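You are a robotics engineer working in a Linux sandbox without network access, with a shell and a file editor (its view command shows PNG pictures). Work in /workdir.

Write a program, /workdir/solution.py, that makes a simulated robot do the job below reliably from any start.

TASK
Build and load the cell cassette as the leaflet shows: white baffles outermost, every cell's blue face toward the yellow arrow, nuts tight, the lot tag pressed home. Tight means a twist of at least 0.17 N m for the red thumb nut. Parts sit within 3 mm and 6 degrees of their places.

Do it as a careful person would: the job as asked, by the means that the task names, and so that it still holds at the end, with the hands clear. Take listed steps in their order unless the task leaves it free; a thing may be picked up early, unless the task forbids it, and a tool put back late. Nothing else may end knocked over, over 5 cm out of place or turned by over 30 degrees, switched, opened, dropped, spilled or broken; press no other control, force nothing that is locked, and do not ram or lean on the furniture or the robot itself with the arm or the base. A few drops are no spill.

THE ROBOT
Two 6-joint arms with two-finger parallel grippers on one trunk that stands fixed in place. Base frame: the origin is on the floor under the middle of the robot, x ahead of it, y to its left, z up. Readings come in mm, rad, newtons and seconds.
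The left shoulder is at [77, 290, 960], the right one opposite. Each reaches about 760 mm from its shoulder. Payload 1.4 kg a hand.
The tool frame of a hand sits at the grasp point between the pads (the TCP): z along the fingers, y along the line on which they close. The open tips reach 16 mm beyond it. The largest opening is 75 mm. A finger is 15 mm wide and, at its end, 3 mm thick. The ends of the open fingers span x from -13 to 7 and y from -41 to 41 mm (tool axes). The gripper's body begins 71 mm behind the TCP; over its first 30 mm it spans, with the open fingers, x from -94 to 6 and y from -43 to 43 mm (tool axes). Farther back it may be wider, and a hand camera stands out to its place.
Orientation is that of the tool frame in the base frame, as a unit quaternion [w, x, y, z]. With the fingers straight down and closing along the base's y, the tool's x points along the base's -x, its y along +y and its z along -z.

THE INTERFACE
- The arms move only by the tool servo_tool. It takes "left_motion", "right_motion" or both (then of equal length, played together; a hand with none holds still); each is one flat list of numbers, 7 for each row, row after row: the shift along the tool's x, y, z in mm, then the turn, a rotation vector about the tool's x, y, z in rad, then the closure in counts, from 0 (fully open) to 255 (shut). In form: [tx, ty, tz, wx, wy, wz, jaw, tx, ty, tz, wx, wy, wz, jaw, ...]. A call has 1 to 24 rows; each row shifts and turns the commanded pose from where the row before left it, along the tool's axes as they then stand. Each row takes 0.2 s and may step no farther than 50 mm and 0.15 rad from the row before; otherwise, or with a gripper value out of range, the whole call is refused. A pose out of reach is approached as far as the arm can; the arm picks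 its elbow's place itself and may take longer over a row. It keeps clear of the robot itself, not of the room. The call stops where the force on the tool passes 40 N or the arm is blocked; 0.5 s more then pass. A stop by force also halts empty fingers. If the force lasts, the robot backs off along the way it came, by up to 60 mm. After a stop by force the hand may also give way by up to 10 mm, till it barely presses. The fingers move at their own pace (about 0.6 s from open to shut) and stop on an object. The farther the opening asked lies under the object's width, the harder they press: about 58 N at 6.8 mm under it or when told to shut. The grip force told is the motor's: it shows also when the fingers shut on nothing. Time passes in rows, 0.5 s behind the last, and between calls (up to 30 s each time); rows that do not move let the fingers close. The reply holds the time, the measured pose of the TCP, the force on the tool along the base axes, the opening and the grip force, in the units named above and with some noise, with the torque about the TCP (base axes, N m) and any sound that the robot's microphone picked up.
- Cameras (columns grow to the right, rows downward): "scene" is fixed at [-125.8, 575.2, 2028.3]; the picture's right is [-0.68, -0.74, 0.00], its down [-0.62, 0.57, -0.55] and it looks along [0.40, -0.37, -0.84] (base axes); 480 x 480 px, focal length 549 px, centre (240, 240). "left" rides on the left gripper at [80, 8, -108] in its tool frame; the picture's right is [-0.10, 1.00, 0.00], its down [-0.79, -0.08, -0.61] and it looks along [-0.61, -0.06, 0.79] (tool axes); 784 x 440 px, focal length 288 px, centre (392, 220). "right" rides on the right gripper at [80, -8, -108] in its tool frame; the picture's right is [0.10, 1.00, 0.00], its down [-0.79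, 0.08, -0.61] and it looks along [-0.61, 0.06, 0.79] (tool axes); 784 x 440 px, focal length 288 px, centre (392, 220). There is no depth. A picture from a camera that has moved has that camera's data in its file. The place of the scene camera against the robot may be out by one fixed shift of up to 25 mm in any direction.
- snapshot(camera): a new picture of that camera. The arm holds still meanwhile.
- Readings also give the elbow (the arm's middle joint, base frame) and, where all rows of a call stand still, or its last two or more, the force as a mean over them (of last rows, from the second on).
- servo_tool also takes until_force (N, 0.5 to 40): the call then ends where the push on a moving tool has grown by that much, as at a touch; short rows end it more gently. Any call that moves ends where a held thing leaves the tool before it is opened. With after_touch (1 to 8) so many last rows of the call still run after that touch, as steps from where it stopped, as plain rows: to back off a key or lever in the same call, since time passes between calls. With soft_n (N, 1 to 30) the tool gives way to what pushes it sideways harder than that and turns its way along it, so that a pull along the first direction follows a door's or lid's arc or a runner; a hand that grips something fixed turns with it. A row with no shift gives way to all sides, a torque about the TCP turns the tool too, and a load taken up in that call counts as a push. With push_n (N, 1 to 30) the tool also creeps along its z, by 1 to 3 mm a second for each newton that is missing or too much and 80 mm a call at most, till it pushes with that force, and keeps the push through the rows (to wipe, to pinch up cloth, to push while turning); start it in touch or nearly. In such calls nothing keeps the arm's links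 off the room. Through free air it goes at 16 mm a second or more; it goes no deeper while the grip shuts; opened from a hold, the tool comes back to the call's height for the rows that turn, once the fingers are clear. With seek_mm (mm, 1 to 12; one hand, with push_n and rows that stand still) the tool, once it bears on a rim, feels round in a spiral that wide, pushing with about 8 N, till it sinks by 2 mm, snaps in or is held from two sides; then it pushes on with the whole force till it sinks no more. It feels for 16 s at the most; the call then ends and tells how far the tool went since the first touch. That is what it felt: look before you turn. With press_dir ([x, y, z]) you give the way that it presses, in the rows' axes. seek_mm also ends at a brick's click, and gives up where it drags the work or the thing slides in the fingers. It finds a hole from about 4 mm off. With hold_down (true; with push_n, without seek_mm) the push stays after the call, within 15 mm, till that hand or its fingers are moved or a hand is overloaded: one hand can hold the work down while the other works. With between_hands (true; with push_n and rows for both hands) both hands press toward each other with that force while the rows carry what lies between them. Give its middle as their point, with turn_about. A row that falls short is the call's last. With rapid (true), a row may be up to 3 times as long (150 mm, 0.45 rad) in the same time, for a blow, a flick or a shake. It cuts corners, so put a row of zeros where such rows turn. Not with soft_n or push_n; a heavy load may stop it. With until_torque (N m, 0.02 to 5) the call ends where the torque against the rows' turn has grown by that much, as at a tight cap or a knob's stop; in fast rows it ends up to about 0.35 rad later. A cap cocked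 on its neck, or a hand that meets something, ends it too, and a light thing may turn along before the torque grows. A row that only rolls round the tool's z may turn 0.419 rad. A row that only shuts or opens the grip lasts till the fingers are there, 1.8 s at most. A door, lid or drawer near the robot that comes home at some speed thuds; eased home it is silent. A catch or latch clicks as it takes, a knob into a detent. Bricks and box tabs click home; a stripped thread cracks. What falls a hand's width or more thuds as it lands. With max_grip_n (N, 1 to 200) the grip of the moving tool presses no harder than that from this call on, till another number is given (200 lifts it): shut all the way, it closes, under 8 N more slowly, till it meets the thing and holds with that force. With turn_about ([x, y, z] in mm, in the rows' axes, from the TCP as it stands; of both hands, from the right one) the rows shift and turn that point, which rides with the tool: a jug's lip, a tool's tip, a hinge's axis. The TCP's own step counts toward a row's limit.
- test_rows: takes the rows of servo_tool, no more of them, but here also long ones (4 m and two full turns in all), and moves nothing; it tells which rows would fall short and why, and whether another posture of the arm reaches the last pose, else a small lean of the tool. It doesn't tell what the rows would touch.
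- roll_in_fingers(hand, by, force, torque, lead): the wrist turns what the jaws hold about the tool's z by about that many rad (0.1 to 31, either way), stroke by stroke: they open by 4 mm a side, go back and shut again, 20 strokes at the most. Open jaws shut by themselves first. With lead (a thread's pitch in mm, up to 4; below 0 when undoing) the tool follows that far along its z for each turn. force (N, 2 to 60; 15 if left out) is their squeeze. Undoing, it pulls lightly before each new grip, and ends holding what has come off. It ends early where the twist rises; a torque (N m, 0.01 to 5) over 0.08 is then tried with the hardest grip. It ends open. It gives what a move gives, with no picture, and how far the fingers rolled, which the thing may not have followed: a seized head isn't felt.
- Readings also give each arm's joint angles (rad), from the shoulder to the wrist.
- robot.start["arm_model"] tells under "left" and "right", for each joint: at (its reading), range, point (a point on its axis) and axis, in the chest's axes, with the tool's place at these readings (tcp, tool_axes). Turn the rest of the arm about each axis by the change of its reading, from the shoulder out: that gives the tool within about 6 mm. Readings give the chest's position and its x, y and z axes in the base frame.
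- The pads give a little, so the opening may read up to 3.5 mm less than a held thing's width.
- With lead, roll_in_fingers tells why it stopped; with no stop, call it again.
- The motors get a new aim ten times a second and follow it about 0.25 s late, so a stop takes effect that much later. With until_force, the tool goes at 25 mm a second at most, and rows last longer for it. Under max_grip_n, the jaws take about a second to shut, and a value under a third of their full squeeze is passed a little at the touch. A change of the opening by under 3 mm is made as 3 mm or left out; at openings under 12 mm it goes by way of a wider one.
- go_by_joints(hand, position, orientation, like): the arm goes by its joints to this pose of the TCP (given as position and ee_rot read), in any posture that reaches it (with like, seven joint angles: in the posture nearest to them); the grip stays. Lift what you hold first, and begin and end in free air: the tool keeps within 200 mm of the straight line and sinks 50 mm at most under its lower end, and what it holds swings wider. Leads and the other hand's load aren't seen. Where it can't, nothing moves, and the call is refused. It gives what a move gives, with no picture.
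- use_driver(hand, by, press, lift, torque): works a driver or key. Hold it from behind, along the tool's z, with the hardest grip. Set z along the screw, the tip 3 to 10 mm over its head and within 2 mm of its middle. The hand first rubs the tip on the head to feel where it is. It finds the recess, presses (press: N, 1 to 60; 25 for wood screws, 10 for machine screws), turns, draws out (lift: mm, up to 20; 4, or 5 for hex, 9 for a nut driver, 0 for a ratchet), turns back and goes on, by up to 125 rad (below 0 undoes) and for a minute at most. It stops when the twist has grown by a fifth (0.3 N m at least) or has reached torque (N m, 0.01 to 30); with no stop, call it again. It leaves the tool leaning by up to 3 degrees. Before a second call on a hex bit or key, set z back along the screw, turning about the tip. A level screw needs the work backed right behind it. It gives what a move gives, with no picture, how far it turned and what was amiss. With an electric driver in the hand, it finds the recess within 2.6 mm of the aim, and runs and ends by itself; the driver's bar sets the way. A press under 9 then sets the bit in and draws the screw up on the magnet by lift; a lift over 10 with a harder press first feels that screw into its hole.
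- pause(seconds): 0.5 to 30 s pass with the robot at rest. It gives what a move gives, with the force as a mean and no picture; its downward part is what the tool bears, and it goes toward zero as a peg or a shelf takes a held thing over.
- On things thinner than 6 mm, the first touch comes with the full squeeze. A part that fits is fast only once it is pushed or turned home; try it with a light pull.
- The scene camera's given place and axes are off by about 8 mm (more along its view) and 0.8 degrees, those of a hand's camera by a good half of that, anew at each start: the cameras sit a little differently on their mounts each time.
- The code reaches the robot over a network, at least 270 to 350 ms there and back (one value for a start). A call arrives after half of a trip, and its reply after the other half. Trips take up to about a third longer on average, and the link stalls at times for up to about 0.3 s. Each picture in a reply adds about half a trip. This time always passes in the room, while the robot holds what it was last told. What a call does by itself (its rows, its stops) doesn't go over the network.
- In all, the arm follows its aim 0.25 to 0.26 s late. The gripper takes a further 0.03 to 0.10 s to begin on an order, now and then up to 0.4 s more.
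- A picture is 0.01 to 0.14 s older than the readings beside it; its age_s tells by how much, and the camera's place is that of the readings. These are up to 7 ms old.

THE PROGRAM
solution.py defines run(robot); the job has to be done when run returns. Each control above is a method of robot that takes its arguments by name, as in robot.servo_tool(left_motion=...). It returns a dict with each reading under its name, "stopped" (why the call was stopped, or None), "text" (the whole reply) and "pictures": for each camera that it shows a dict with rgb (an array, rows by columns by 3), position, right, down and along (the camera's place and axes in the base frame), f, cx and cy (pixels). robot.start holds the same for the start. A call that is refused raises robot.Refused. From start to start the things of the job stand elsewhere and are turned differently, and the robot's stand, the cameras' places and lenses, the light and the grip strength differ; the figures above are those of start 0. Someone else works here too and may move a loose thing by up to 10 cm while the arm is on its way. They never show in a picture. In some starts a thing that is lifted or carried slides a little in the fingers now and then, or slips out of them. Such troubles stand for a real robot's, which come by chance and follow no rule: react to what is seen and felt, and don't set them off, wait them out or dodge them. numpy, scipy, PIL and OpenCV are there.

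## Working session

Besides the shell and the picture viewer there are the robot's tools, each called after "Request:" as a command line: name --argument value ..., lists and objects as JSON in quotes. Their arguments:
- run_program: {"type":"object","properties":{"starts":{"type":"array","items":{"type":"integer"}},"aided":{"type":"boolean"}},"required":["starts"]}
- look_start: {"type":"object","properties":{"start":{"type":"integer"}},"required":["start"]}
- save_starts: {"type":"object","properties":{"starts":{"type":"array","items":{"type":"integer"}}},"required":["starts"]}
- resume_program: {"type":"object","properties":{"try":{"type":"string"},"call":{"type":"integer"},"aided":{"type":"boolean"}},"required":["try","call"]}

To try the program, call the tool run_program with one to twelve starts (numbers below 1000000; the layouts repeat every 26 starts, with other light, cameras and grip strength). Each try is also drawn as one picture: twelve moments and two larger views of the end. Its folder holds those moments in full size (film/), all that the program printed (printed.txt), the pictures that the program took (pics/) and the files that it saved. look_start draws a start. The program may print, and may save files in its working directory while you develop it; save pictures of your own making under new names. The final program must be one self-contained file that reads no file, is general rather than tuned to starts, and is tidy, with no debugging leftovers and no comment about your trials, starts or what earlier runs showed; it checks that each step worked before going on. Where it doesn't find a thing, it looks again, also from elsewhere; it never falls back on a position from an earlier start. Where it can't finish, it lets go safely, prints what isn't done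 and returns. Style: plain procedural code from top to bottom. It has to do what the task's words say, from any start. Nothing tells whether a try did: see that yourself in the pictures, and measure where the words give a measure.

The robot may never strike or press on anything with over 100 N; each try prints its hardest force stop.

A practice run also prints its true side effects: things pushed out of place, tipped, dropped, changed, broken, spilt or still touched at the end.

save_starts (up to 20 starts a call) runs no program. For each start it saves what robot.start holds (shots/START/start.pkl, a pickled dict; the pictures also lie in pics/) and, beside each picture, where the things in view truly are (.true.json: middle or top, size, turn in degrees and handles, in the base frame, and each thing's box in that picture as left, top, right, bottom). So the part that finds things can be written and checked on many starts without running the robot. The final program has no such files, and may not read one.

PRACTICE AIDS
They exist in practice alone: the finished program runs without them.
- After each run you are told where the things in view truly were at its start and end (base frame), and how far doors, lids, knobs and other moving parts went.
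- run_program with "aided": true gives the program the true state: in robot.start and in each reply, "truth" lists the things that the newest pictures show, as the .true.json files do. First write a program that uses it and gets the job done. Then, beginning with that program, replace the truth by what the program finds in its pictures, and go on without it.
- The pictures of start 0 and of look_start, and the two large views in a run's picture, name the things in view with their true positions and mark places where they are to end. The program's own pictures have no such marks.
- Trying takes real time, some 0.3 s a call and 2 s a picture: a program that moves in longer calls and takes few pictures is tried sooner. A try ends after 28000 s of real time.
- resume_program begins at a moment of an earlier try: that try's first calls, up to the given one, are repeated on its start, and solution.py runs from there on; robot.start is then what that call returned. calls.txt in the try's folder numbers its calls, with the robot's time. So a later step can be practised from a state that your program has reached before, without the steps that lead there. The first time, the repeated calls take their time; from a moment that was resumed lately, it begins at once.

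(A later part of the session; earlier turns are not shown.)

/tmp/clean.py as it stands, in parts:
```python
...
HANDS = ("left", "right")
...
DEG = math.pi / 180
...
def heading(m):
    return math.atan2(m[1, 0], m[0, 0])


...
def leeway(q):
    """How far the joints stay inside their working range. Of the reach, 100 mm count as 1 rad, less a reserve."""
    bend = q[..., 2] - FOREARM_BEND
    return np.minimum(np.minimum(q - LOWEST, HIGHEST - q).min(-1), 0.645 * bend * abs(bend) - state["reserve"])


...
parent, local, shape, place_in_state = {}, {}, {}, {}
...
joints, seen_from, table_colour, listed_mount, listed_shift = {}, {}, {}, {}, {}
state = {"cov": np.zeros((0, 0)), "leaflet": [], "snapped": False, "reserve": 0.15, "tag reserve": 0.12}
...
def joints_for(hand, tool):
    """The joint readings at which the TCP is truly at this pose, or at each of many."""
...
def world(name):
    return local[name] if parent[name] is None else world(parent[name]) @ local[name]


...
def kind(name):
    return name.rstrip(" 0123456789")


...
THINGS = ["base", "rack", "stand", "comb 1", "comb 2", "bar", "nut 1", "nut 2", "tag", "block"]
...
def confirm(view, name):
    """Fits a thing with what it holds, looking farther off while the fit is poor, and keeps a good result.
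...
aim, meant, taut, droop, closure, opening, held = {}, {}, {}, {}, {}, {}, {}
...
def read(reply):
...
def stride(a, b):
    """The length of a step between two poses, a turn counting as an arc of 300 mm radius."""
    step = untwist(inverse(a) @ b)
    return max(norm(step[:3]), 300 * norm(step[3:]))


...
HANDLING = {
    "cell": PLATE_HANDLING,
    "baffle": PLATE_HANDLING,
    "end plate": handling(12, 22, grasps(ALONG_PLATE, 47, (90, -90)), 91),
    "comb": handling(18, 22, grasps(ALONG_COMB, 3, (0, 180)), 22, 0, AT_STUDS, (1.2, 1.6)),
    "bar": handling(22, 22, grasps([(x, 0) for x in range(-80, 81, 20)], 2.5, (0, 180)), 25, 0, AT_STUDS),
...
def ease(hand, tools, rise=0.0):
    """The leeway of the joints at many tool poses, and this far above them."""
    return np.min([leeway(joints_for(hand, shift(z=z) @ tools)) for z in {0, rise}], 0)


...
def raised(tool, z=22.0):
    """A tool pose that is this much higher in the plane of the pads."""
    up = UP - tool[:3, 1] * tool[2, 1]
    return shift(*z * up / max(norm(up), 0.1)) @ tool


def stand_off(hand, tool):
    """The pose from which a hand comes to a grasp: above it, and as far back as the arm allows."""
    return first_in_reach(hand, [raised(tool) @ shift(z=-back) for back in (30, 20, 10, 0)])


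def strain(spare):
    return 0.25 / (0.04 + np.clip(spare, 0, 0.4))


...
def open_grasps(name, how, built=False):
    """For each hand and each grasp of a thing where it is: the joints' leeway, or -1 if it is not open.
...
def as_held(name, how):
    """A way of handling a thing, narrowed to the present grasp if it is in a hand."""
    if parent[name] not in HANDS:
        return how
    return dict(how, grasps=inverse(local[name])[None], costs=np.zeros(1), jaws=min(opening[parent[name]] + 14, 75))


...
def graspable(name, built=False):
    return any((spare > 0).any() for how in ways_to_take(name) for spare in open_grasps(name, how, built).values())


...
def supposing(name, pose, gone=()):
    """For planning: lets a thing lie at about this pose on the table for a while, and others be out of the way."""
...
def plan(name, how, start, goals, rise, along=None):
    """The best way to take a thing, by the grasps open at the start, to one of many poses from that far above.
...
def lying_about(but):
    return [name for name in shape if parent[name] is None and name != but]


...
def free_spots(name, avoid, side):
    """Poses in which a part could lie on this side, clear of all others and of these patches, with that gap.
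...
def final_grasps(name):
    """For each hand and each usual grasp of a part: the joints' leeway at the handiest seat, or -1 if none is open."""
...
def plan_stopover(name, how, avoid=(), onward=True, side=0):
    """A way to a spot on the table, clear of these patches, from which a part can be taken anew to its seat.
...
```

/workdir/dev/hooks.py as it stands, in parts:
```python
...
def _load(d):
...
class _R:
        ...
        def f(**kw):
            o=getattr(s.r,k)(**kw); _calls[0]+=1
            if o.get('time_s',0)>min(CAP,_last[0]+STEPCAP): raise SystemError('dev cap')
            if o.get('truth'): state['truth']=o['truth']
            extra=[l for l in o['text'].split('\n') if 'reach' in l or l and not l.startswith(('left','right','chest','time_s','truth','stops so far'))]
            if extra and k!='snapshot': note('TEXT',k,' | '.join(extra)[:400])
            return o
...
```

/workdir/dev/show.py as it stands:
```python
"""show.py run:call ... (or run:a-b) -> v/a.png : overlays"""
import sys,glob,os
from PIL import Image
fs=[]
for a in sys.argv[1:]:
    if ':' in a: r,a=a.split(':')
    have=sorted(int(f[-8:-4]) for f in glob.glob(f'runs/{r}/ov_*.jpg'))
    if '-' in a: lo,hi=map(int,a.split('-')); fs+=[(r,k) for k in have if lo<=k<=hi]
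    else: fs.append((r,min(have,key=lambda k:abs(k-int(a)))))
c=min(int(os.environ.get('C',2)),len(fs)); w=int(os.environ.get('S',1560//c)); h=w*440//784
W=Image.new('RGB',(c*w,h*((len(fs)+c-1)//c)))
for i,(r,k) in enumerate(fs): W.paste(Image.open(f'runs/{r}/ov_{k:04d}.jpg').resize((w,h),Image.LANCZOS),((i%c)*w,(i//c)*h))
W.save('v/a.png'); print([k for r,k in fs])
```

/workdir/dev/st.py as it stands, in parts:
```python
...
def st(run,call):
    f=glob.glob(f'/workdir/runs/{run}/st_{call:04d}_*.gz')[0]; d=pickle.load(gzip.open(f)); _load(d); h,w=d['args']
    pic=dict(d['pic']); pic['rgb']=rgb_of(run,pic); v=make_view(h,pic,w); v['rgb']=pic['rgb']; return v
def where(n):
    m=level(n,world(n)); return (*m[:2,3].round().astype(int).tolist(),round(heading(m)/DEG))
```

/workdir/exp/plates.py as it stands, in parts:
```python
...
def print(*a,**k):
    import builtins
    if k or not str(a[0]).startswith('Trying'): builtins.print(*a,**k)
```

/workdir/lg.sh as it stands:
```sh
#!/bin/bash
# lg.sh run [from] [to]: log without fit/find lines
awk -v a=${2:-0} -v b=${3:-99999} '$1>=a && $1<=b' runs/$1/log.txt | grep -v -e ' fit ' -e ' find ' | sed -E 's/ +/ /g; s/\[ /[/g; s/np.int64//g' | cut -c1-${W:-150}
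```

```bash
cd /workdir; for s in 141 144; do echo == $s; W=220 ./lg.sh 038_start$s | grep -v "^ *$" | grep -E "TROUBLE|FOUND|STOPOVER|RAKE|HANDOVER|DRAGGED|CLEARED|thud|course|SOUGHT (bar|nut)|TRANSFER (tag|end|comb|baff)" | cut -c1-150 | head -60; done
```

```text
== 141
22 86.7 STOPOVER tag left [433.1 421.79] 0
44 126.1 TRANSFER tag left [-141.3 -55.3 16. ] [-0.17 0.75 -0.64]
80 216.1 RAKE nut 1 bar right [628.71 -241.74 903.42] [0.7 -0.18 -0.69] [517.8 -213.88] [648.24 -246.64]
90 238.6 HANDOVER bar left (array([[0.41, -0.91, 0.03, 355.16],
103 273.0 RAKE nut 1 bar right [631.03 -312.24 902.8 ] [0.69 0.24 -0.69] [536.5 -344.98] [664.39 -300.7 ]
111 297.0 RAKED nut 1 True [664.39 -300.7 ]
111 297.0 HANDOVER bar right (array([[0.23, -0.76, -0.61, 471.89],
117 313.1 SOUGHT nut 1 False
121 320.9 SOUGHT nut 1 False
130 340.1 SOUGHT nut 1 False
132 345.9 SOUGHT nut 1 False
141 362.1 SOUGHT nut 1 False
141 362.1 SOUGHT bar False
143 369.6 SOUGHT nut 1 True
143 369.6 SOUGHT bar True
145 385.3 TRANSFER end plate 1 left [-114. 0. 10.] [0.49 0.12 -0.87]
179 452.0 course base -14.62 -20.62 [447.16 -21.92] -114.94 ['comb 1'] ('end plate 1', 'left')
179 452.0 STOPOVER comb 1 left [506.24 446.96] 0
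234 558.2 DRAGGED base [1.96 8.12 0.06 -0.03 -0. 3.32] [1.28 3.75 -2.03 -0.13 0.82 2.02]
234 558.2 TRANSFER end plate 2 left [114. 0. 10.] [0.6 0.14 -0.79]
272 640.6 RAKE bar comb 1 left [560.89 -7.29 900.66] [0.7 -0.19 -0.69] [444.18 -23.84] [664.81 21.01]
274 654.8 TROUBLE comb 1 is not where it was
275 660.0 TRANSFER comb 1 left [0. -66.5 54. ] [0. 0. -1.]
305 717.8 STOPOVER comb 2 left [397. 155.9] 0
327 765.8 TRANSFER comb 2 right [0. 66.5 54. ] [0.16 0.3 -0.94]
357 830.1 course base -0.58 -0.58 [432.97 -28.53] -111.66 [] ('end plate 2', 'right')
357 830.1 course rack -12.64 -18.64 [445.78 -356.34] -24.15 ['nut 2'] ('rack', 'right')
357 830.1 STOPOVER nut 2 right [352.46 -505.85] 0
397 930.6 DRAGGED rack [1.59 3.8 0.17 0. 0. 2.76] [0.11 3.84 -0.32 0.45 -0.03 1.74]
397 930.6 TRANSFER baffle 1 right [88. 0. 10.] [0.07 0.16 -0.98]
429 1003.3 TRANSFER baffle 2 right [-88. 0. 10.] [0.27 0.72 -0.64]
678 1560.5 course rack 0.08 0.08 [507.41 -362.63] -10.48 [] ('rack', 'right')
697 1604.7 DRAGGED rack [0.21 -0.23 -0.02 -0.04 0.02 -0.01] [0.03 -1.64 -0.41 0.2 -0.01 -0.06]
697 1604.7 course base -0.34 -0.34 [431.07 -2.97] -107.32 [] ('end plate 2', 'right')
713 1663.7 DRAGGED base [0.16 7.22 -0.06 -0.04 0.02 -1.72] [-0.95 -0.18 -0.55 -1.06 0.18 -0.68]
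== 144
24 96.5 RAKE tag bar left [619.77 174.07 903.42] [0.7 -0.18 -0.69] [525.73 198.22] [659.96 163.76]
33 120.8 HANDOVER bar right (array([[-0.74, -0.63, -0.25, 509.96],
48 162.9 RAKE tag bar left [617.46 163.2 904.33] [0.72 -0.12 -0.68] [524.16 179.4 ] [660.75 155.67]
58 191.4 RAKED tag False [671.63 156.91]
58 191.4 RAKE tag bar left [560.48 96.23 903.57] [0.64 0.34 -0.69] [449.63 35.72] [570.43 101.67]
67 221.4 RAKED tag True [570.43 101.67]
67 221.4 HANDOVER bar left (array([[-0.22, -0.72, -0.65, 479.29],
102 313.3 RAKE tag bar left [537.15 71.93 903.42] [0.67 0.28 -0.69] [478.12 47.51] [606.18 100.48]
112 334.6 HANDOVER bar right (array([[-0.29, -0.83, -0.48, 483.04],
130 382.3 RAKE tag bar left [533.58 79.25 903.21] [0.69 0.24 -0.69] [424.41 41.73] [556.11 86.97]
138 406.9 RAKED tag True [556.11 86.97]
138 406.9 HANDOVER bar left (array([[-0.11, -0.99, -0.1 , 335.17],
153 445.7 TEXT servo_tool heard: thud
155 449.2 SOUGHT bar False
159 463.5 SOUGHT bar False
161 469.8 SOUGHT bar False
164 479.2 SOUGHT bar False
536 2829.2 FOUND bar [312.47 -114.03 810.49] [0.42 -0.84 0.34]
539 2838.5 STOPOVER tag left [389.79 -70.7 ] 0
566 2904.8 TRANSFER tag right [-141.3 -55.3 16. ] [-0.24 0.69 -0.68]
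622 3016.8 TRANSFER end plate 1 left [-114. 0. 10.] [0.71 0. -0.71]
658 3093.0 course base -17.85 -23.85 [520.27 -14.13] 68.97 ['comb 2', 'nut 1'] ('end plate 1', 'left')
658 3093.0 STOPOVER comb 2 left [387.69 194.99] 0
680 3144.8 STOPOVER nut 1 right [410.06 -511.68] 0
752 3277.6 DRAGGED base [-3.25 -4.02 0. 0.02 0.01 -2.58] [-1.41 -3.16 -1.15 -0.44 0.16 -1.44]
752 3277.6 TRANSFER end plate 2 left [114. 0. 10.] [0.61 0. -0.79]
791 3352.6 TRANSFER comb 2 right [0. -66.5 54. ] [-0. 0.62 -0.79]
824 3420.8 TRANSFER comb 1 left [0. 66.5 54. ] [0.49 0.08 -0.87]
```

```bash
cd /workdir && W=260 ./lg.sh 038_start140 | grep -v "^ *$" | grep -n -i -E -B12 -A8 "force on|stopped" | cut -c1-230 | head -50
```

```text
103-101 244.2 IN SEAT tag [0.09 0.39 4.17] True
104-101 244.2 stray 0
105-101 244.2 CHECKPOINT tag wall 452 cpu 64
106-105 259.1 tooth comb 2 [(0), (15), (14)]
107-105 259.1 tooth comb 1 [(0), (18), (15)]
108-107 265.1 arrive right [1.4 1.1 -0.34 6.77 4.58 1.58]
109-108 265.1 tooth comb 2 [(0), (12), (15)]
110-108 265.1 tooth comb 1 [(0), (19), (15)]
111-109 269.4 at grasp tag [-0.53 -0.23 -0.5 0.14 0. 0.08] [0.4, 0.0, -0.8]
112-110 270.8 shut 15.3
113-112 274.1 push 12.0 [0.5, 1.1, 14.0] []
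114-114 277.2 push 19.5 [-0.9, -1.5, 21.3] []
115:115 277.2 TEXT servo_tool heard: snap | stopped in row 4 (right hand): the force on the tool passed its limit at 40 N (the readings are from after the stop); the commanded pose is now the measured one
116-122 287.6 tooth comb 2 [(0), (15), (15)]
117-122 287.6 tooth comb 1 [(0), (18), (15)]
118-124 294.7 side view tag 354.92 True
119-124 294.7 PRESSED True True [[-0.12 0.23 -0.54]]
120-124 294.7 CHECKPOINT tag wall 513 cpu 71
121-124 294.7 TRANSFER end plate 2 left [114. 0. 10.] [0.32 -0.13 -0.94]
122-126 303.0 tooth comb 2 [(0), (15), (13)]
123-126 303.0 tooth comb 1 [(0), (15), (4)]
```

```bash
cd /workdir && W=200 ./lg.sh 038_start144 130 200 | grep -v "^ *$" | grep -v -E "tooth|arrive" | cut -c1-170 | head -50; python - <<'EOF'
import cv2,glob,numpy as np
fs=sorted(glob.glob('/workdir/runs/038_start144/film/*.png'))
print([f.split('/')[-1] for f in fs])
ims=[cv2.imread(fs[k]) for k in (4,5,8,11)]
cv2.imwrite('/workdir/v/a.png',np.vstack([np.hstack(ims[:2]),np.hstack(ims[2:])]))
EOF
```

```text
130 382.3 in hand [-0.61 -0.03 0.35 0.01 0.07 0.1 ]
130 382.3 RAKE tag bar left [533.58 79.25 903.21] [0.69 0.24 -0.69] [424.41 41.73] [556.11 86.97]
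130 382.3 route left 20 0.0 978.07
138 406.9 RAKED tag True [556.11 86.97]
138 406.9 HANDOVER bar left (array([[-0.11, -0.99, -0.1 , 335.17],
138 406.9 route left 20 0.0 1047.31
142 423.1 SOUGHT tag False
144 431.6 route left 1 0.0 982.98
146 434.1 SOUGHT tag False
153 445.7 TEXT servo_tool heard: thud
155 449.2 SOUGHT tag False
155 449.2 SOUGHT bar False
159 463.5 SOUGHT tag False
159 463.5 SOUGHT bar False
161 469.8 SOUGHT tag False
161 469.8 SOUGHT bar False
164 479.2 SOUGHT tag False
164 479.2 SOUGHT bar False
164 479.2 CHECKPOINT tag wall 738 cpu 109
167 490.1 SOUGHT tag True
167 490.1 CHECKPOINT tag wall 751 cpu 111
172 506.8 LOCATE bar [399.02 -180.49 892.59] [0.58 -0.67 -0.46] [0.32 0.39] [0.12 0.33]
175 518.5 LOCATE bar [367.77 -202.94 935.75] [-0.7 0.15 -0.7 ] [0.42 0.11 0. ] [0.36 0.3 0. ]
178 534.5 LOCATE bar [440.69 -47.8 837.28] [0.7 0.71 0.08] [0.33 0.47 0.28 0.31] [0.13 0.16 0.19 0.3 ]
181 552.4 LOCATE bar [380.94 -49.14 902.81] [-0.74 0.42 -0.53] [0.3 0.4 0.03 0.19 0.35] [0.07 0.26 0.11 0.12 0.14]
183 570.4 LOCATE bar [522.19 -271.99 830.6 ] [0.67 -0.05 -0.74] [0.24 0.01 0.01 0.22 0.22 0.45] [0.17 0.4 0.02 0.17 0.23 0.29]
185 587.9 LOCATE bar [597.17 -82.03 762.84] [0.15 -0.03 -0.99] [0.4 0.41 0.33 0.23 0.39 0.03] [0.22 0.27 0.24 0.13 0.19 0.23]
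187 603.2 LOCATE bar [599.18 -114.56 744.97] [0. -0.09 1. ] [0.36 0.06 0.12 0.3 0.06 0.17] [0.32 0.36 0.3 0.42 0.55 0.42]
190 623.5 LOCATE bar [497.21 -289.44 893.38] [0.8 0.56 0.2 ] [0.08 0.08 0.45 0.12 0.11 0.21] [0.24 0.25 0.3 0.03 0.01 0.18]
192 640.5 LOCATE bar [450.26 -298.56 863.8 ] [-0.49 0.57 -0.66] [0.09 0.35 0.11 0.23 0.01 0. ] [0.15 0.36 0.13 0.09 0. 0. ]
194 656.6 LOCATE bar [590.63 2.94 748.12] [-0.03 0.99 0.12] [0.16 0.02 0.08 0.22 0.22 0.24] [0.18 0.16 0.21 0.34 0.45 0.24]
196 674.2 LOCATE bar [293.85 -86.06 831.09] [0.38 0.85 -0.37] [0.53 0.25 0.25 0. 0.07 0. ] [0.66 0. 0.35 0. 0.71 0. ]
196 674.2 CHECKPOINT tag wall 1131 cpu 234
['00_0s.png', '01_88s.png', '02_156s.png', '03_274s.png', '04_432s.png', '05_694s.png', '06_1205s.png', '07_1510s.png', '08_1890s.png', '09_2345s.png', '10_2905s.png', '11_3501s.png']
```

View /workdir/v/a.png

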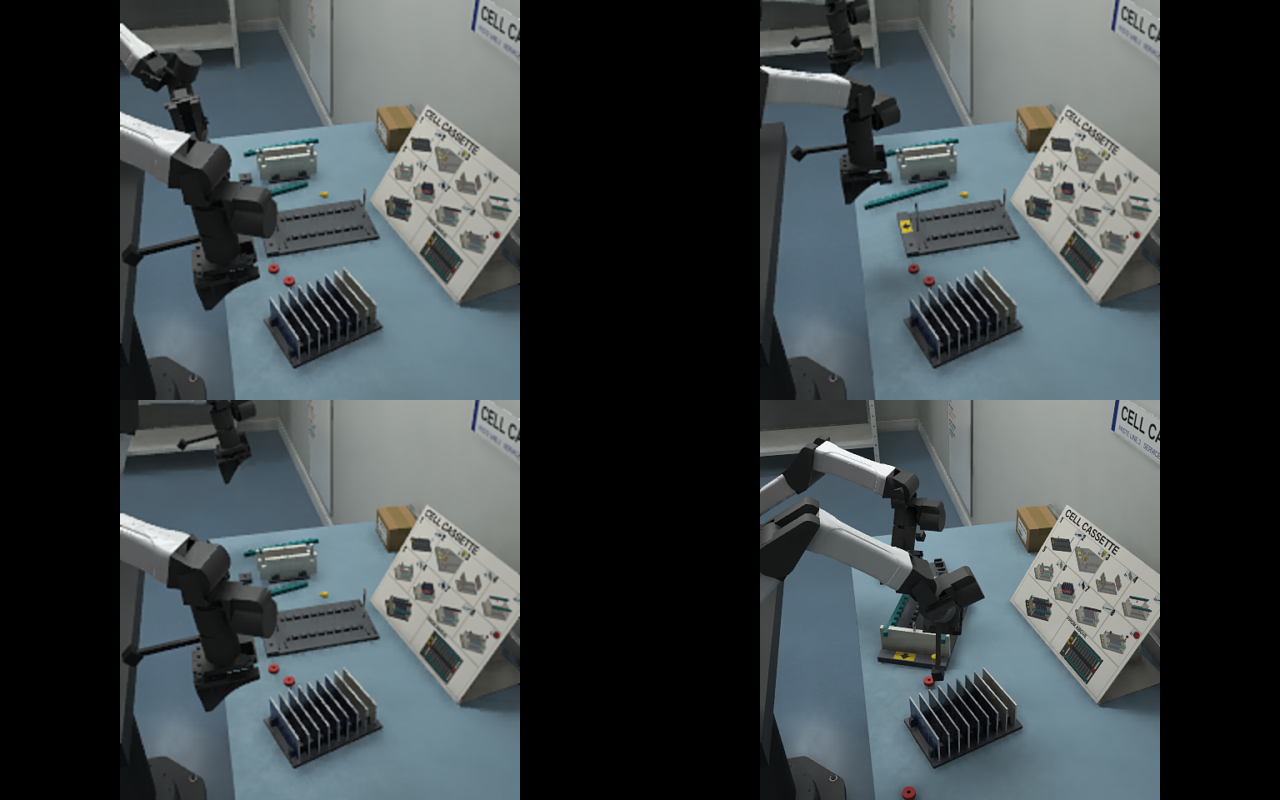

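```bash
cd /workdir && export OMP_NUM_THREADS=1 OPENBLAS_NUM_THREADS=1 && sed -n 138,157p runs/038_start144/calls.txt | tr '\n' ';'; echo; cat > /tmp/k.py <<'EOF'
exec(open('/workdir/dev/st.py').read())
np.set_printoptions(precision=2,suppress=True,linewidth=200)
for c in (142,144,146,155):
    try: d=pickle.load(gzip.open(glob.glob(f'/workdir/runs/038_start144/st_{c:04d}_*.gz')[0])); _load(d)
    except Exception as e: print(c,e); continue
    print(c,'bar',parent['bar'],world('bar')[:3,3],world('bar')[:3,0],world('bar')[:3,2],'open',opening,'table',state['table'])
print({n:where(n) for n in THINGS})
EOF
python /tmp/k.py; C=2 S=620 python dev/show.py 038_start144:142 038_start144:144 038_start144:146 038_start144:155
```

```text
138 406.9 s servo_tool;139 414.8 s servo_tool;140 417.4 s servo_tool;141 423.1 s servo_tool;142 423.5 s snapshot;143 425.9 s servo_tool;144 431.6 s servo_tool;145 434.1 s servo_tool;146 434.4 s snapshot;147 437.7 s servo_tool;148 440.1 s servo_tool;149 442.2 s servo_tool;150 443.2 s servo_tool;151 444.7 s servo_tool;152 445.7 s servo_tool;153 447.2 s servo_tool;154 449.2 s servo_tool;155 449.6 s snapshot;156 457.4 s servo_tool;157 459.1 s servo_tool;
142 bar left [341.46 -89.47 949.2 ] [-0.13  0.95  0.3 ] [-0.1  -0.31  0.94] open {'left': 21.1, 'right': 35.9} table (array([ 366.83, -542.56]), array([758.5 , 492.16]))
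144 list index out of range
146 bar left [341.32 -89.35 800.7 ] [-0.13  0.94  0.31] [-0.09 -0.32  0.94] open {'left': 21.1, 'right': 35.9} table (array([ 366.83, -542.56]), array([758.5 , 492.16]))
155 bar None [341.25 -89.39 780.15] [-0.13  0.94  0.3 ] [-0.09 -0.31  0.94] open {'left': 36.3, 'right': 35.9} table (array([ 366.83, -542.56]), array([758.5 , 492.16]))
{'base': (610, -40, 2), 'rack': (544, -365, -162), 'stand': (564, 235, 0), 'comb 1': (569, 383, 9), 'comb 2': (489, 129, 15), 'bar': (341, -89, 98), 'nut 1': (466, -181, 11), 'nut 2': (495, -229, 6), 'tag': (556, 87, -23), 'block': (439, 221, 0)}
[142, 142, 146, 155]
```

View /workdir/v/a.png

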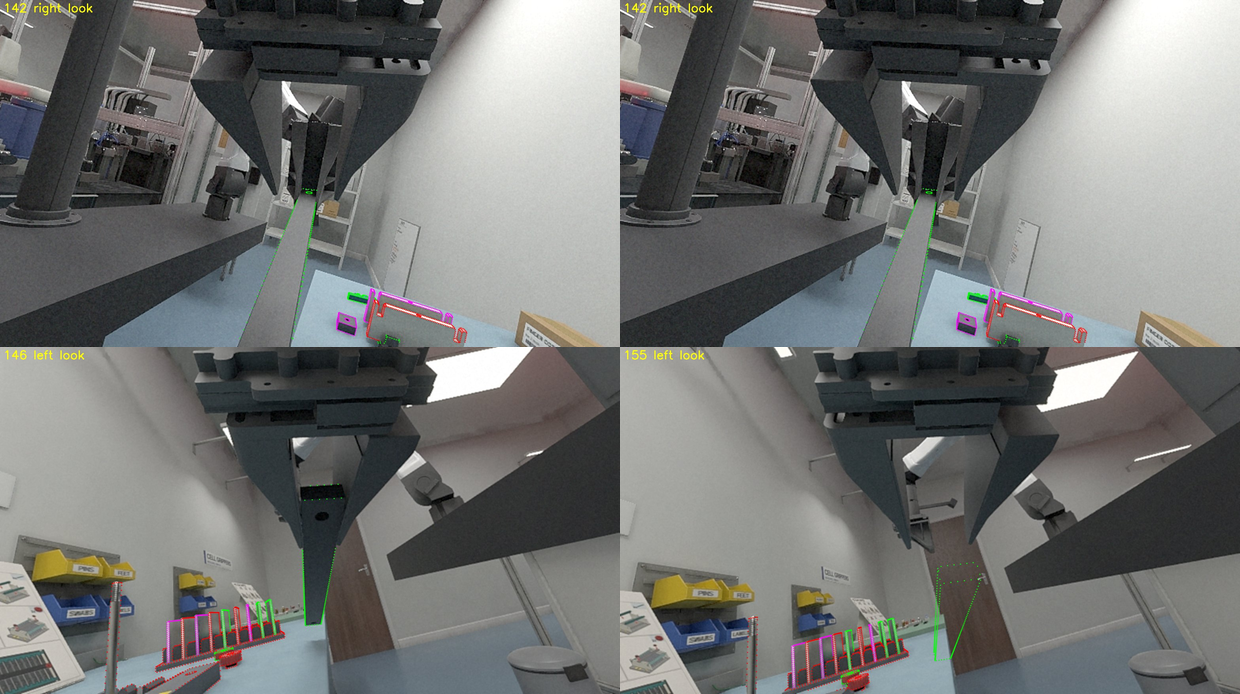

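```bash
cd /workdir && export OMP_NUM_THREADS=1 OPENBLAS_NUM_THREADS=1 && grep -A4 "^138 .*HANDOVER" runs/038_start144/log.txt | cut -c1-150; cat > /tmp/k.py <<'EOF'
exec(open('/workdir/dev/st.py').read())
np.set_printoptions(precision=2,suppress=True,linewidth=200)
VERB=0
v=st('038_start144',142); before=world('bar')
print('joints',joints['right'],leeway(joints['right']),leeway(meant['right']),'spoilt',len(spoilt))
print('confirm',confirm(v,'bar'),stride(before,world('bar')))
tool=world('right')
g=HANDLING['bar']['grasps']; T=world('bar')@g
k=np.argmin([stride(stand_off('right',t),tool) for t in T]); t=T[k]; print(k,stride(stand_off('right',t),tool))
for z in (0,22,30): print(z,joints_for('right',raised(t,z)),ease('right',raised(t,z)))
print(t)
EOF
python /tmp/k.py; W=200 ./lg.sh 038_start141 111 146 | grep -v -E "tooth|arrive|route" | cut -c1-150; W=200 ./lg.sh 038_start141 234 276 | grep -v -E "tooth|arrive|route" | cut -c1-150 | tail -8
```

```text
138 406.9 HANDOVER bar left (array([[ -0.11,  -0.99,  -0.1 , 335.17],
       [  0.95,  -0.08,  -0.31, -92.54],
       [  0.3 ,  -0.13,   0.95, 952.74]]), array([-24.93,   0.  ,  18.5 ]))
138 406.9 route left 20 0.0 1047.31
142 423.1   fit block 0 False 0.94 153.06
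joints [ 0.15 -0.07  1.94  1.    0.6  -1.46] 0.39585314360624085 0.38560911170430856 spoilt 0
confirm False 0.0
67 12.503152117172798
0 [ 0.24 -0.03  2.1   0.72  0.63 -1.31] 0.42520922056446026
22 [ 0.24 -0.06  2.04  0.81  0.63 -1.31] 0.4257130601880566
30 [ 0.24 -0.07  2.02  0.84  0.63 -1.31] 0.42589946631165493
[[   0.16   -0.99   -0.    342.83]
 [  -0.55   -0.09    0.83 -118.84]
 [  -0.82   -0.13   -0.56  959.15]
 [   0.      0.      0.      1.  ]]
111 297.0 RAKED nut 1 True [664.39 -300.7 ]
111 297.0 HANDOVER bar right (array([[0.23, -0.76, -0.61, 471.89],
115 311.5 RETAKE 3.14
117 313.1 SOUGHT nut 1 False
121 320.9 SOUGHT nut 1 False
122 323.9 at grasp bar [4.15 -2.57 -0.89 0.21 0.35 -0.73] [-0.9, 0.3, -0.5]
123 325.4 at grasp bar [3.14 -2.05 -0.52 0.29 0.25 -0.12] [-0.9, 0.4, 0.0]
124 326.9 at grasp bar [2.4 -0.87 -0.01 0.31 0.19 -0.04] [-0.7, 0.4, -0.6]
125 328.3 shut 21.2
130 340.1 SOUGHT nut 1 False
130 340.1 in hand [-2.84 -0. -0.02 -0.1 0.07 -0.09]
132 345.9 SOUGHT nut 1 False
141 362.1 SOUGHT nut 1 False
141 362.1 SOUGHT bar False
143 369.6 SOUGHT nut 1 True
143 369.6 SOUGHT bar True
145 385.3 TRANSFER end plate 1 left [-114. 0. 10.] [0.49 0.12 -0.87]
265 620.7 down end plate 2 [-0.23 0.39 0.22] [-0.9, 1.6, 0.8]
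270 628.6 IN SEAT end plate 2 [-0.17 0.71 -0.01] True
270 628.6 IN SEAT end plate 2 [-0.17 0.71 -0.01] True
270 628.6 CHECKPOINT end plate 2 wall 966 cpu 128
270 628.6 CHECKPOINT end plate 2 wall 966 cpu 128
272 640.6 RAKE bar comb 1 left [560.89 -7.29 900.66] [0.7 -0.19 -0.69] [444.18 -23.84] [664.81 21.01]
274 654.8 TROUBLE comb 1 is not where it was
275 660.0 TRANSFER comb 1 left [0. -66.5 54. ] [0. 0. -1.]
```

```bash
cd /workdir && export OMP_NUM_THREADS=1 OPENBLAS_NUM_THREADS=1 && cat > /tmp/k.py <<'EOF'
exec(open('/workdir/dev/st.py').read())
np.set_printoptions(precision=2,suppress=True,linewidth=200)
for f in sorted(glob.glob('/workdir/runs/038_start141/st_*.gz')):
    c=int(os.path.basename(f)[3:7])
    if 128<c<152 or 230<c<240 or 268<c<278:
        _load(pickle.load(gzip.open(f))); print(c,'bar',parent['bar'],where('bar'),'comb 1',where('comb 1'),'base',where('base'),sorted(astray),sorted(fallen), graspable('bar',True) if parent['bar'] is None else '')
EOF
python /tmp/k.py; sed -n '/^def fit/,$p' src/40_vision.py
```

```text
130 bar left (469, 86, 76) comb 1 (492, 123, -2) base (532, -80, -76) ['nut 1'] [] 
132 bar left (695, 51, 77) comb 1 (492, 123, -2) base (532, -80, -76) ['nut 1'] [] 
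141 bar None (697, 52, 77) comb 1 (492, 123, -2) base (533, -79, -76) ['nut 1'] [] True
143 bar None (697, 52, 77) comb 1 (492, 124, -2) base (532, -79, -76) ['nut 1'] [] True
145 bar None (697, 48, 79) comb 1 (492, 123, -2) base (532, -80, -76) [] [] False
147 bar None (697, 49, 79) comb 1 (492, 124, -2) base (532, -79, -76) [] [] False
151 bar None (698, 50, 79) comb 1 (493, 124, -2) base (532, -79, -76) [] [] False
234 bar None (697, 49, 79) comb 1 (506, 446, 7) base (451, -24, -114) [] [] False
236 bar None (697, 50, 79) comb 1 (506, 447, 7) base (454, -27, -112) [] [] False
270 bar None (698, 50, 79) comb 1 (506, 446, 7) base (454, -27, -112) [] [] False
272 bar None (698, 50, 79) comb 1 (506, 446, 7) base (454, -28, -112) [] [] False
274 bar None (698, 50, 79) comb 1 (506, 447, 7) base (454, -27, -112) [] [] False
277 bar None (698, 50, 79) comb 1 (494, 371, 7) base (454, -27, -112) [] [] False
def fit(view, names):
    """Fits things that move together, the first leading, and updates the state.

    Returns for each: the share of its edges that are met, that of its colours, and its edges' length.
    """
    hand = view["hand"]
    eye = hand + " eye"
    result = {name: (0.0, 0.0, 0.0) for name in names}
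    sample = gathered(world(names[0]), {name: visible(view, name) for name in names})
    if len(sample["at"]) < 8:
        return result
    cov = state["cov"]
    a = sensitivity(names[0], eye, arm_jacobians())
    doubt = a @ cov @ a.T + np.diag(spread(0.05, 0.01) ** 2)
    moved = cov @ a.T @ np.linalg.solve(doubt, search(view, sample, inverse(world(eye)) @ world(names[0]), doubt))
    nudge(moved)
    for i, reach in enumerate((3.0, 2.2, 1.6, 1.2, 1.2)):
        if i in (0, 3):
            samples = {name: s for name in names for s in [visible(view, name)] if len(s["at"]) > 3}
            arms = arm_jacobians()
            slopes = {name: sensitivity(name, eye, arms) for name in samples}
        info, pull = np.zeros_like(cov), np.zeros(len(cov))
        for name, s in samples.items():
            seen = inverse(world(eye)) @ world(name)
            h, g, agree, length = evidence(view, s, seen, reach)
            info += slopes[name].T @ h @ slopes[name]
            pull += slopes[name].T @ g
            uv = project(view, carry(seen, s["probes"])).round().astype(int)
            k = in_picture(view, uv, 0)
            shaded = np.where(s["paint"][k] == COLOURS.index("white"), COLOURS.index("grey"), s["paint"][k])
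            coloured = (view["maps"][8 + shaded, uv[k, 1], uv[k, 0]] < 1.2).mean() if k.sum() > 3 else agree
            result[name] = (agree, coloured, length)
        used = np.flatnonzero(info.any(0))
        info = info[np.ix_(used, used)]
        gain = cov[:, used] @ np.linalg.inv(np.eye(len(used)) + info @ cov[np.ix_(used, used)])
        step = gain @ (pull[used] + info @ moved[used]) - moved
        nudge(step)
        moved += step
    cov = cov - gain @ info @ cov[used]
    state["cov"] = (cov + cov.T) / 2
    return result
```

```bash
cd /workdir && export OMP_NUM_THREADS=1 OPENBLAS_NUM_THREADS=1 && cat > /tmp/k.py <<'EOF'
exec(open('/workdir/dev/st.py').read())
np.set_printoptions(precision=2,suppress=True,linewidth=200)
VERB=0
_load(pickle.load(gzip.open(glob.glob('/workdir/runs/038_start141/st_0130_*.gz')[0])))
print(state['table'],{n:where(n) for n in lying_about(None)},sorted(astray))
name='bar'; how=as_held(name,HANDLING['bar']); print(how['grasps'][0][:3],held)
for rep in range(3):
    t=time.time()
    usual, start = HANDLING[kind(name)], open_grasps(name, how)
    spots, clear = free_spots(name, (), 0)
    sp=ease('left',spots@how['grasps'][0],22)
    print(len(spots),'reachable',(sp>0.03).sum(), [tuple(s[:2,3].round())+(round(heading(s)/DEG),) for s in spots[:4]])
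    print([bool(plan_stopover(name,how,(),False,0)) for _ in range(3)],time.time()-t)
import matplotlib
EOF
python /tmp/k.py 2>&1 | grep -v -E "Traceback|File|import|Module"; grep -n '"table"\]' src/*.py; sed -n '/^def confirm/,/^def take_in/p' src/45_find.py src/40_vision.py | head -40
```

```text
(array([ 313.88, -531.8 ]), array([762.88, 498.75])) {'base': (532, -80, -76), 'stand': (586, 287, 14), 'comb 1': (492, 123, -2), 'comb 2': (467, 196, 2), 'nut 1': (664, -301, -95), 'block': (393, 267, 0), 'rack': (506, -364, -11), 'nut 2': (372, -244, 13)} ['nut 1']
[[ 0.71 -0.   -0.71  7.62]
 [-0.   -1.    0.   -0.  ]
 [-0.71  0.   -0.71 15.62]] {'left': 'bar'}
636 reachable 300 [(np.float64(579.0), np.float64(466.0), -175), (np.float64(335.0), np.float64(-17.0), 88), (np.float64(501.0), np.float64(410.0), -157), (np.float64(435.0), np.float64(373.0), -149)]
[False, False, False] 3.157512903213501
654 reachable 297 [(np.float64(451.0), np.float64(431.0), -17), (np.float64(484.0), np.float64(-497.0), 7), (np.float64(558.0), np.float64(412.0), -145), (np.float64(448.0), np.float64(464.0), 171)]
[False, False, False] 3.0834975242614746
653 reachable 296 [(np.float64(386.0), np.float64(-103.0), 116), (np.float64(456.0), np.float64(444.0), 178), (np.float64(490.0), np.float64(426.0), -159), (np.float64(376.0), np.float64(-21.0), 106)]
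[False, False, False] 2.845113515853882
src/55_survey.py:114:                state["table"], state["rack"] = (corners.min(0) - (0, 80), corners.max(0) + (0, 80)), world("rack")
src/60_plan.py:339:    low, high = state["table"]
src/60_plan.py:348:    low, high = state["table"]
def confirm(view, name):
    """Fits a thing with what it holds, looking farther off while the fit is poor, and keeps a good result.

    A fallen part may also lie the other way round. Each later fit must be clearly better. Returns
    whether the thing is there, or None if too little of it shows.
    """
    start, needed, best = remember(), 0.0, None
    flips = half_turns(name) if name in fallen and parent[name] is None else []
    for doubt, flip in [(0, None), (1, None)] + [(1, flip) for flip in flips] + [(4, None)]:
        if flip is not None:
            relabel(name, flip)
            right_way_up(name)
        unsettle(view, name, doubt)
        quality, length = rating(fit(view, with_contents(name)))
        note("  fit", name, doubt, flip is not None, quality, length) if length else 0
        weight = length if parent[name] not in HANDS else 50 if kind(name) == "nut" else 120
        enough = 0.6 if length > 1500 and not doubt else 0.68 + 0.02 * doubt
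        if quality > enough and length > 25 and weight * (quality - 0.5) > needed and not is_double(name, middle(name)):
            needed, best = weight * (quality - 0.47) + 6, remember()
        restore(start)
        if length <= 25 and not doubt:
            return None
        if best and quality > 0.85:
            break
    if best:
        restore(best)
        view["anchored"] |= parent[name] is None and length > 200
        if kind(name) == "comb" and parent[name] != "base":
            count_teeth(view, name)
    return bool(best)


def taken_pixels(view, but):
    """The part of the picture that known things and the hands take up."""
    mask = np.zeros(view["image"].shape[:2], np.uint8)
    for name in set(shape) - set(but):
        for solid in shape[name]["solids"]:
            points = carry(inverse(world(view["hand"] + " eye")) @ world(name), solid)
            if points[:, 2].min() > 5:
                cv2.fillConvexPoly(mask, cv2.convexHull(project(view, points).round().astype(np.int32)), 1)
```

```bash
cd /workdir && export OMP_NUM_THREADS=1 OPENBLAS_NUM_THREADS=1 && cat > /tmp/k.py <<'EOF'
exec(open('/workdir/dev/st.py').read())
np.set_printoptions(precision=2,suppress=True,linewidth=200)
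VERB=0
_load(pickle.load(gzip.open(glob.glob('/workdir/runs/038_start141/st_0130_*.gz')[0])))
name='bar'; how=as_held(name,HANDLING['bar']); onward=False
usual, start = HANDLING[kind(name)], open_grasps(name, how)
spots, clear = free_spots(name, (), 0)
cost = 20 / clear
for leg, grip_by, missing in ((start, how, np.inf), (final_grasps(name), usual, np.inf if onward else 12)):
    spare = np.array([np.minimum(leg[hand], ease(hand, spots[:, None] @ grip_by["grasps"], 22)) for hand in HANDS])
    cost = cost + np.where(spare > 0.03, grip_by["costs"] + strain(spare), missing).min((0, 2))
s='';t=time.time()
order=np.argsort(cost)[:np.isfinite(cost).sum()]
for k in order:
    way = plan(name, how, start, spots[[k]], 22)
    if way:
        with supposing(name, spots[k]): s+='Y' if graspable(name,True) else 'g'
    else: s+='.'
print(s,time.time()-t)
for i in (0,10,29,s.index('Y')): k=order[i]; print(i,spots[k][:2,3],heading(spots[k])/DEG,cost[k])
EOF
python /tmp/k.py; grep -E "no place" -B6 runs/038_start14[09]/log.txt | grep -v -E "  fit|tooth" | cut -c1-200 | tail -12;  grep "^142 .*fit" runs/038_start144/log.txt
```

```text
............................................................................................................................................................................................................................................................................................................ 0.8781764507293701
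runs/038_start140/log.txt-324 733.5 arrive right [ 0.49  1.86 -1.23 -0.   -2.3  -0.56]
runs/038_start140/log.txt-325 735.9 arrive right [-1.09  0.13 -1.63  1.02 -2.44  5.6 ]
runs/038_start140/log.txt:332 744.9 TROUBLE no place for bar
--
runs/038_start149/log.txt:176 424.4 TROUBLE no place for comb 2
142 423.1   fit block 0 False 0.94 153.06
142 423.1   fit comb 1 0 False 0.82 111.79
142 423.1   fit comb 1 1 False 0.84 110.44
142 423.1   fit comb 1 4 False 0.82 116.17
142 423.1   fit stand 0 False 0.88 933.72
142 423.1   fit bar 0 False 0.66 589.8
142 423.1   fit bar 1 False 0.61 606.36
142 423.1   fit bar 4 False 0.65 620.83Traceback (most recent call last):
  File "/tmp/k.py", line 20, in <module>
    for i in (0,10,29,s.index('Y')): k=order[i]; print(i,spots[k][:2,3],heading(spots[k])/DEG,cost[k])
                      ~~~~~~~^^^^^
ValueError: substring not found
```

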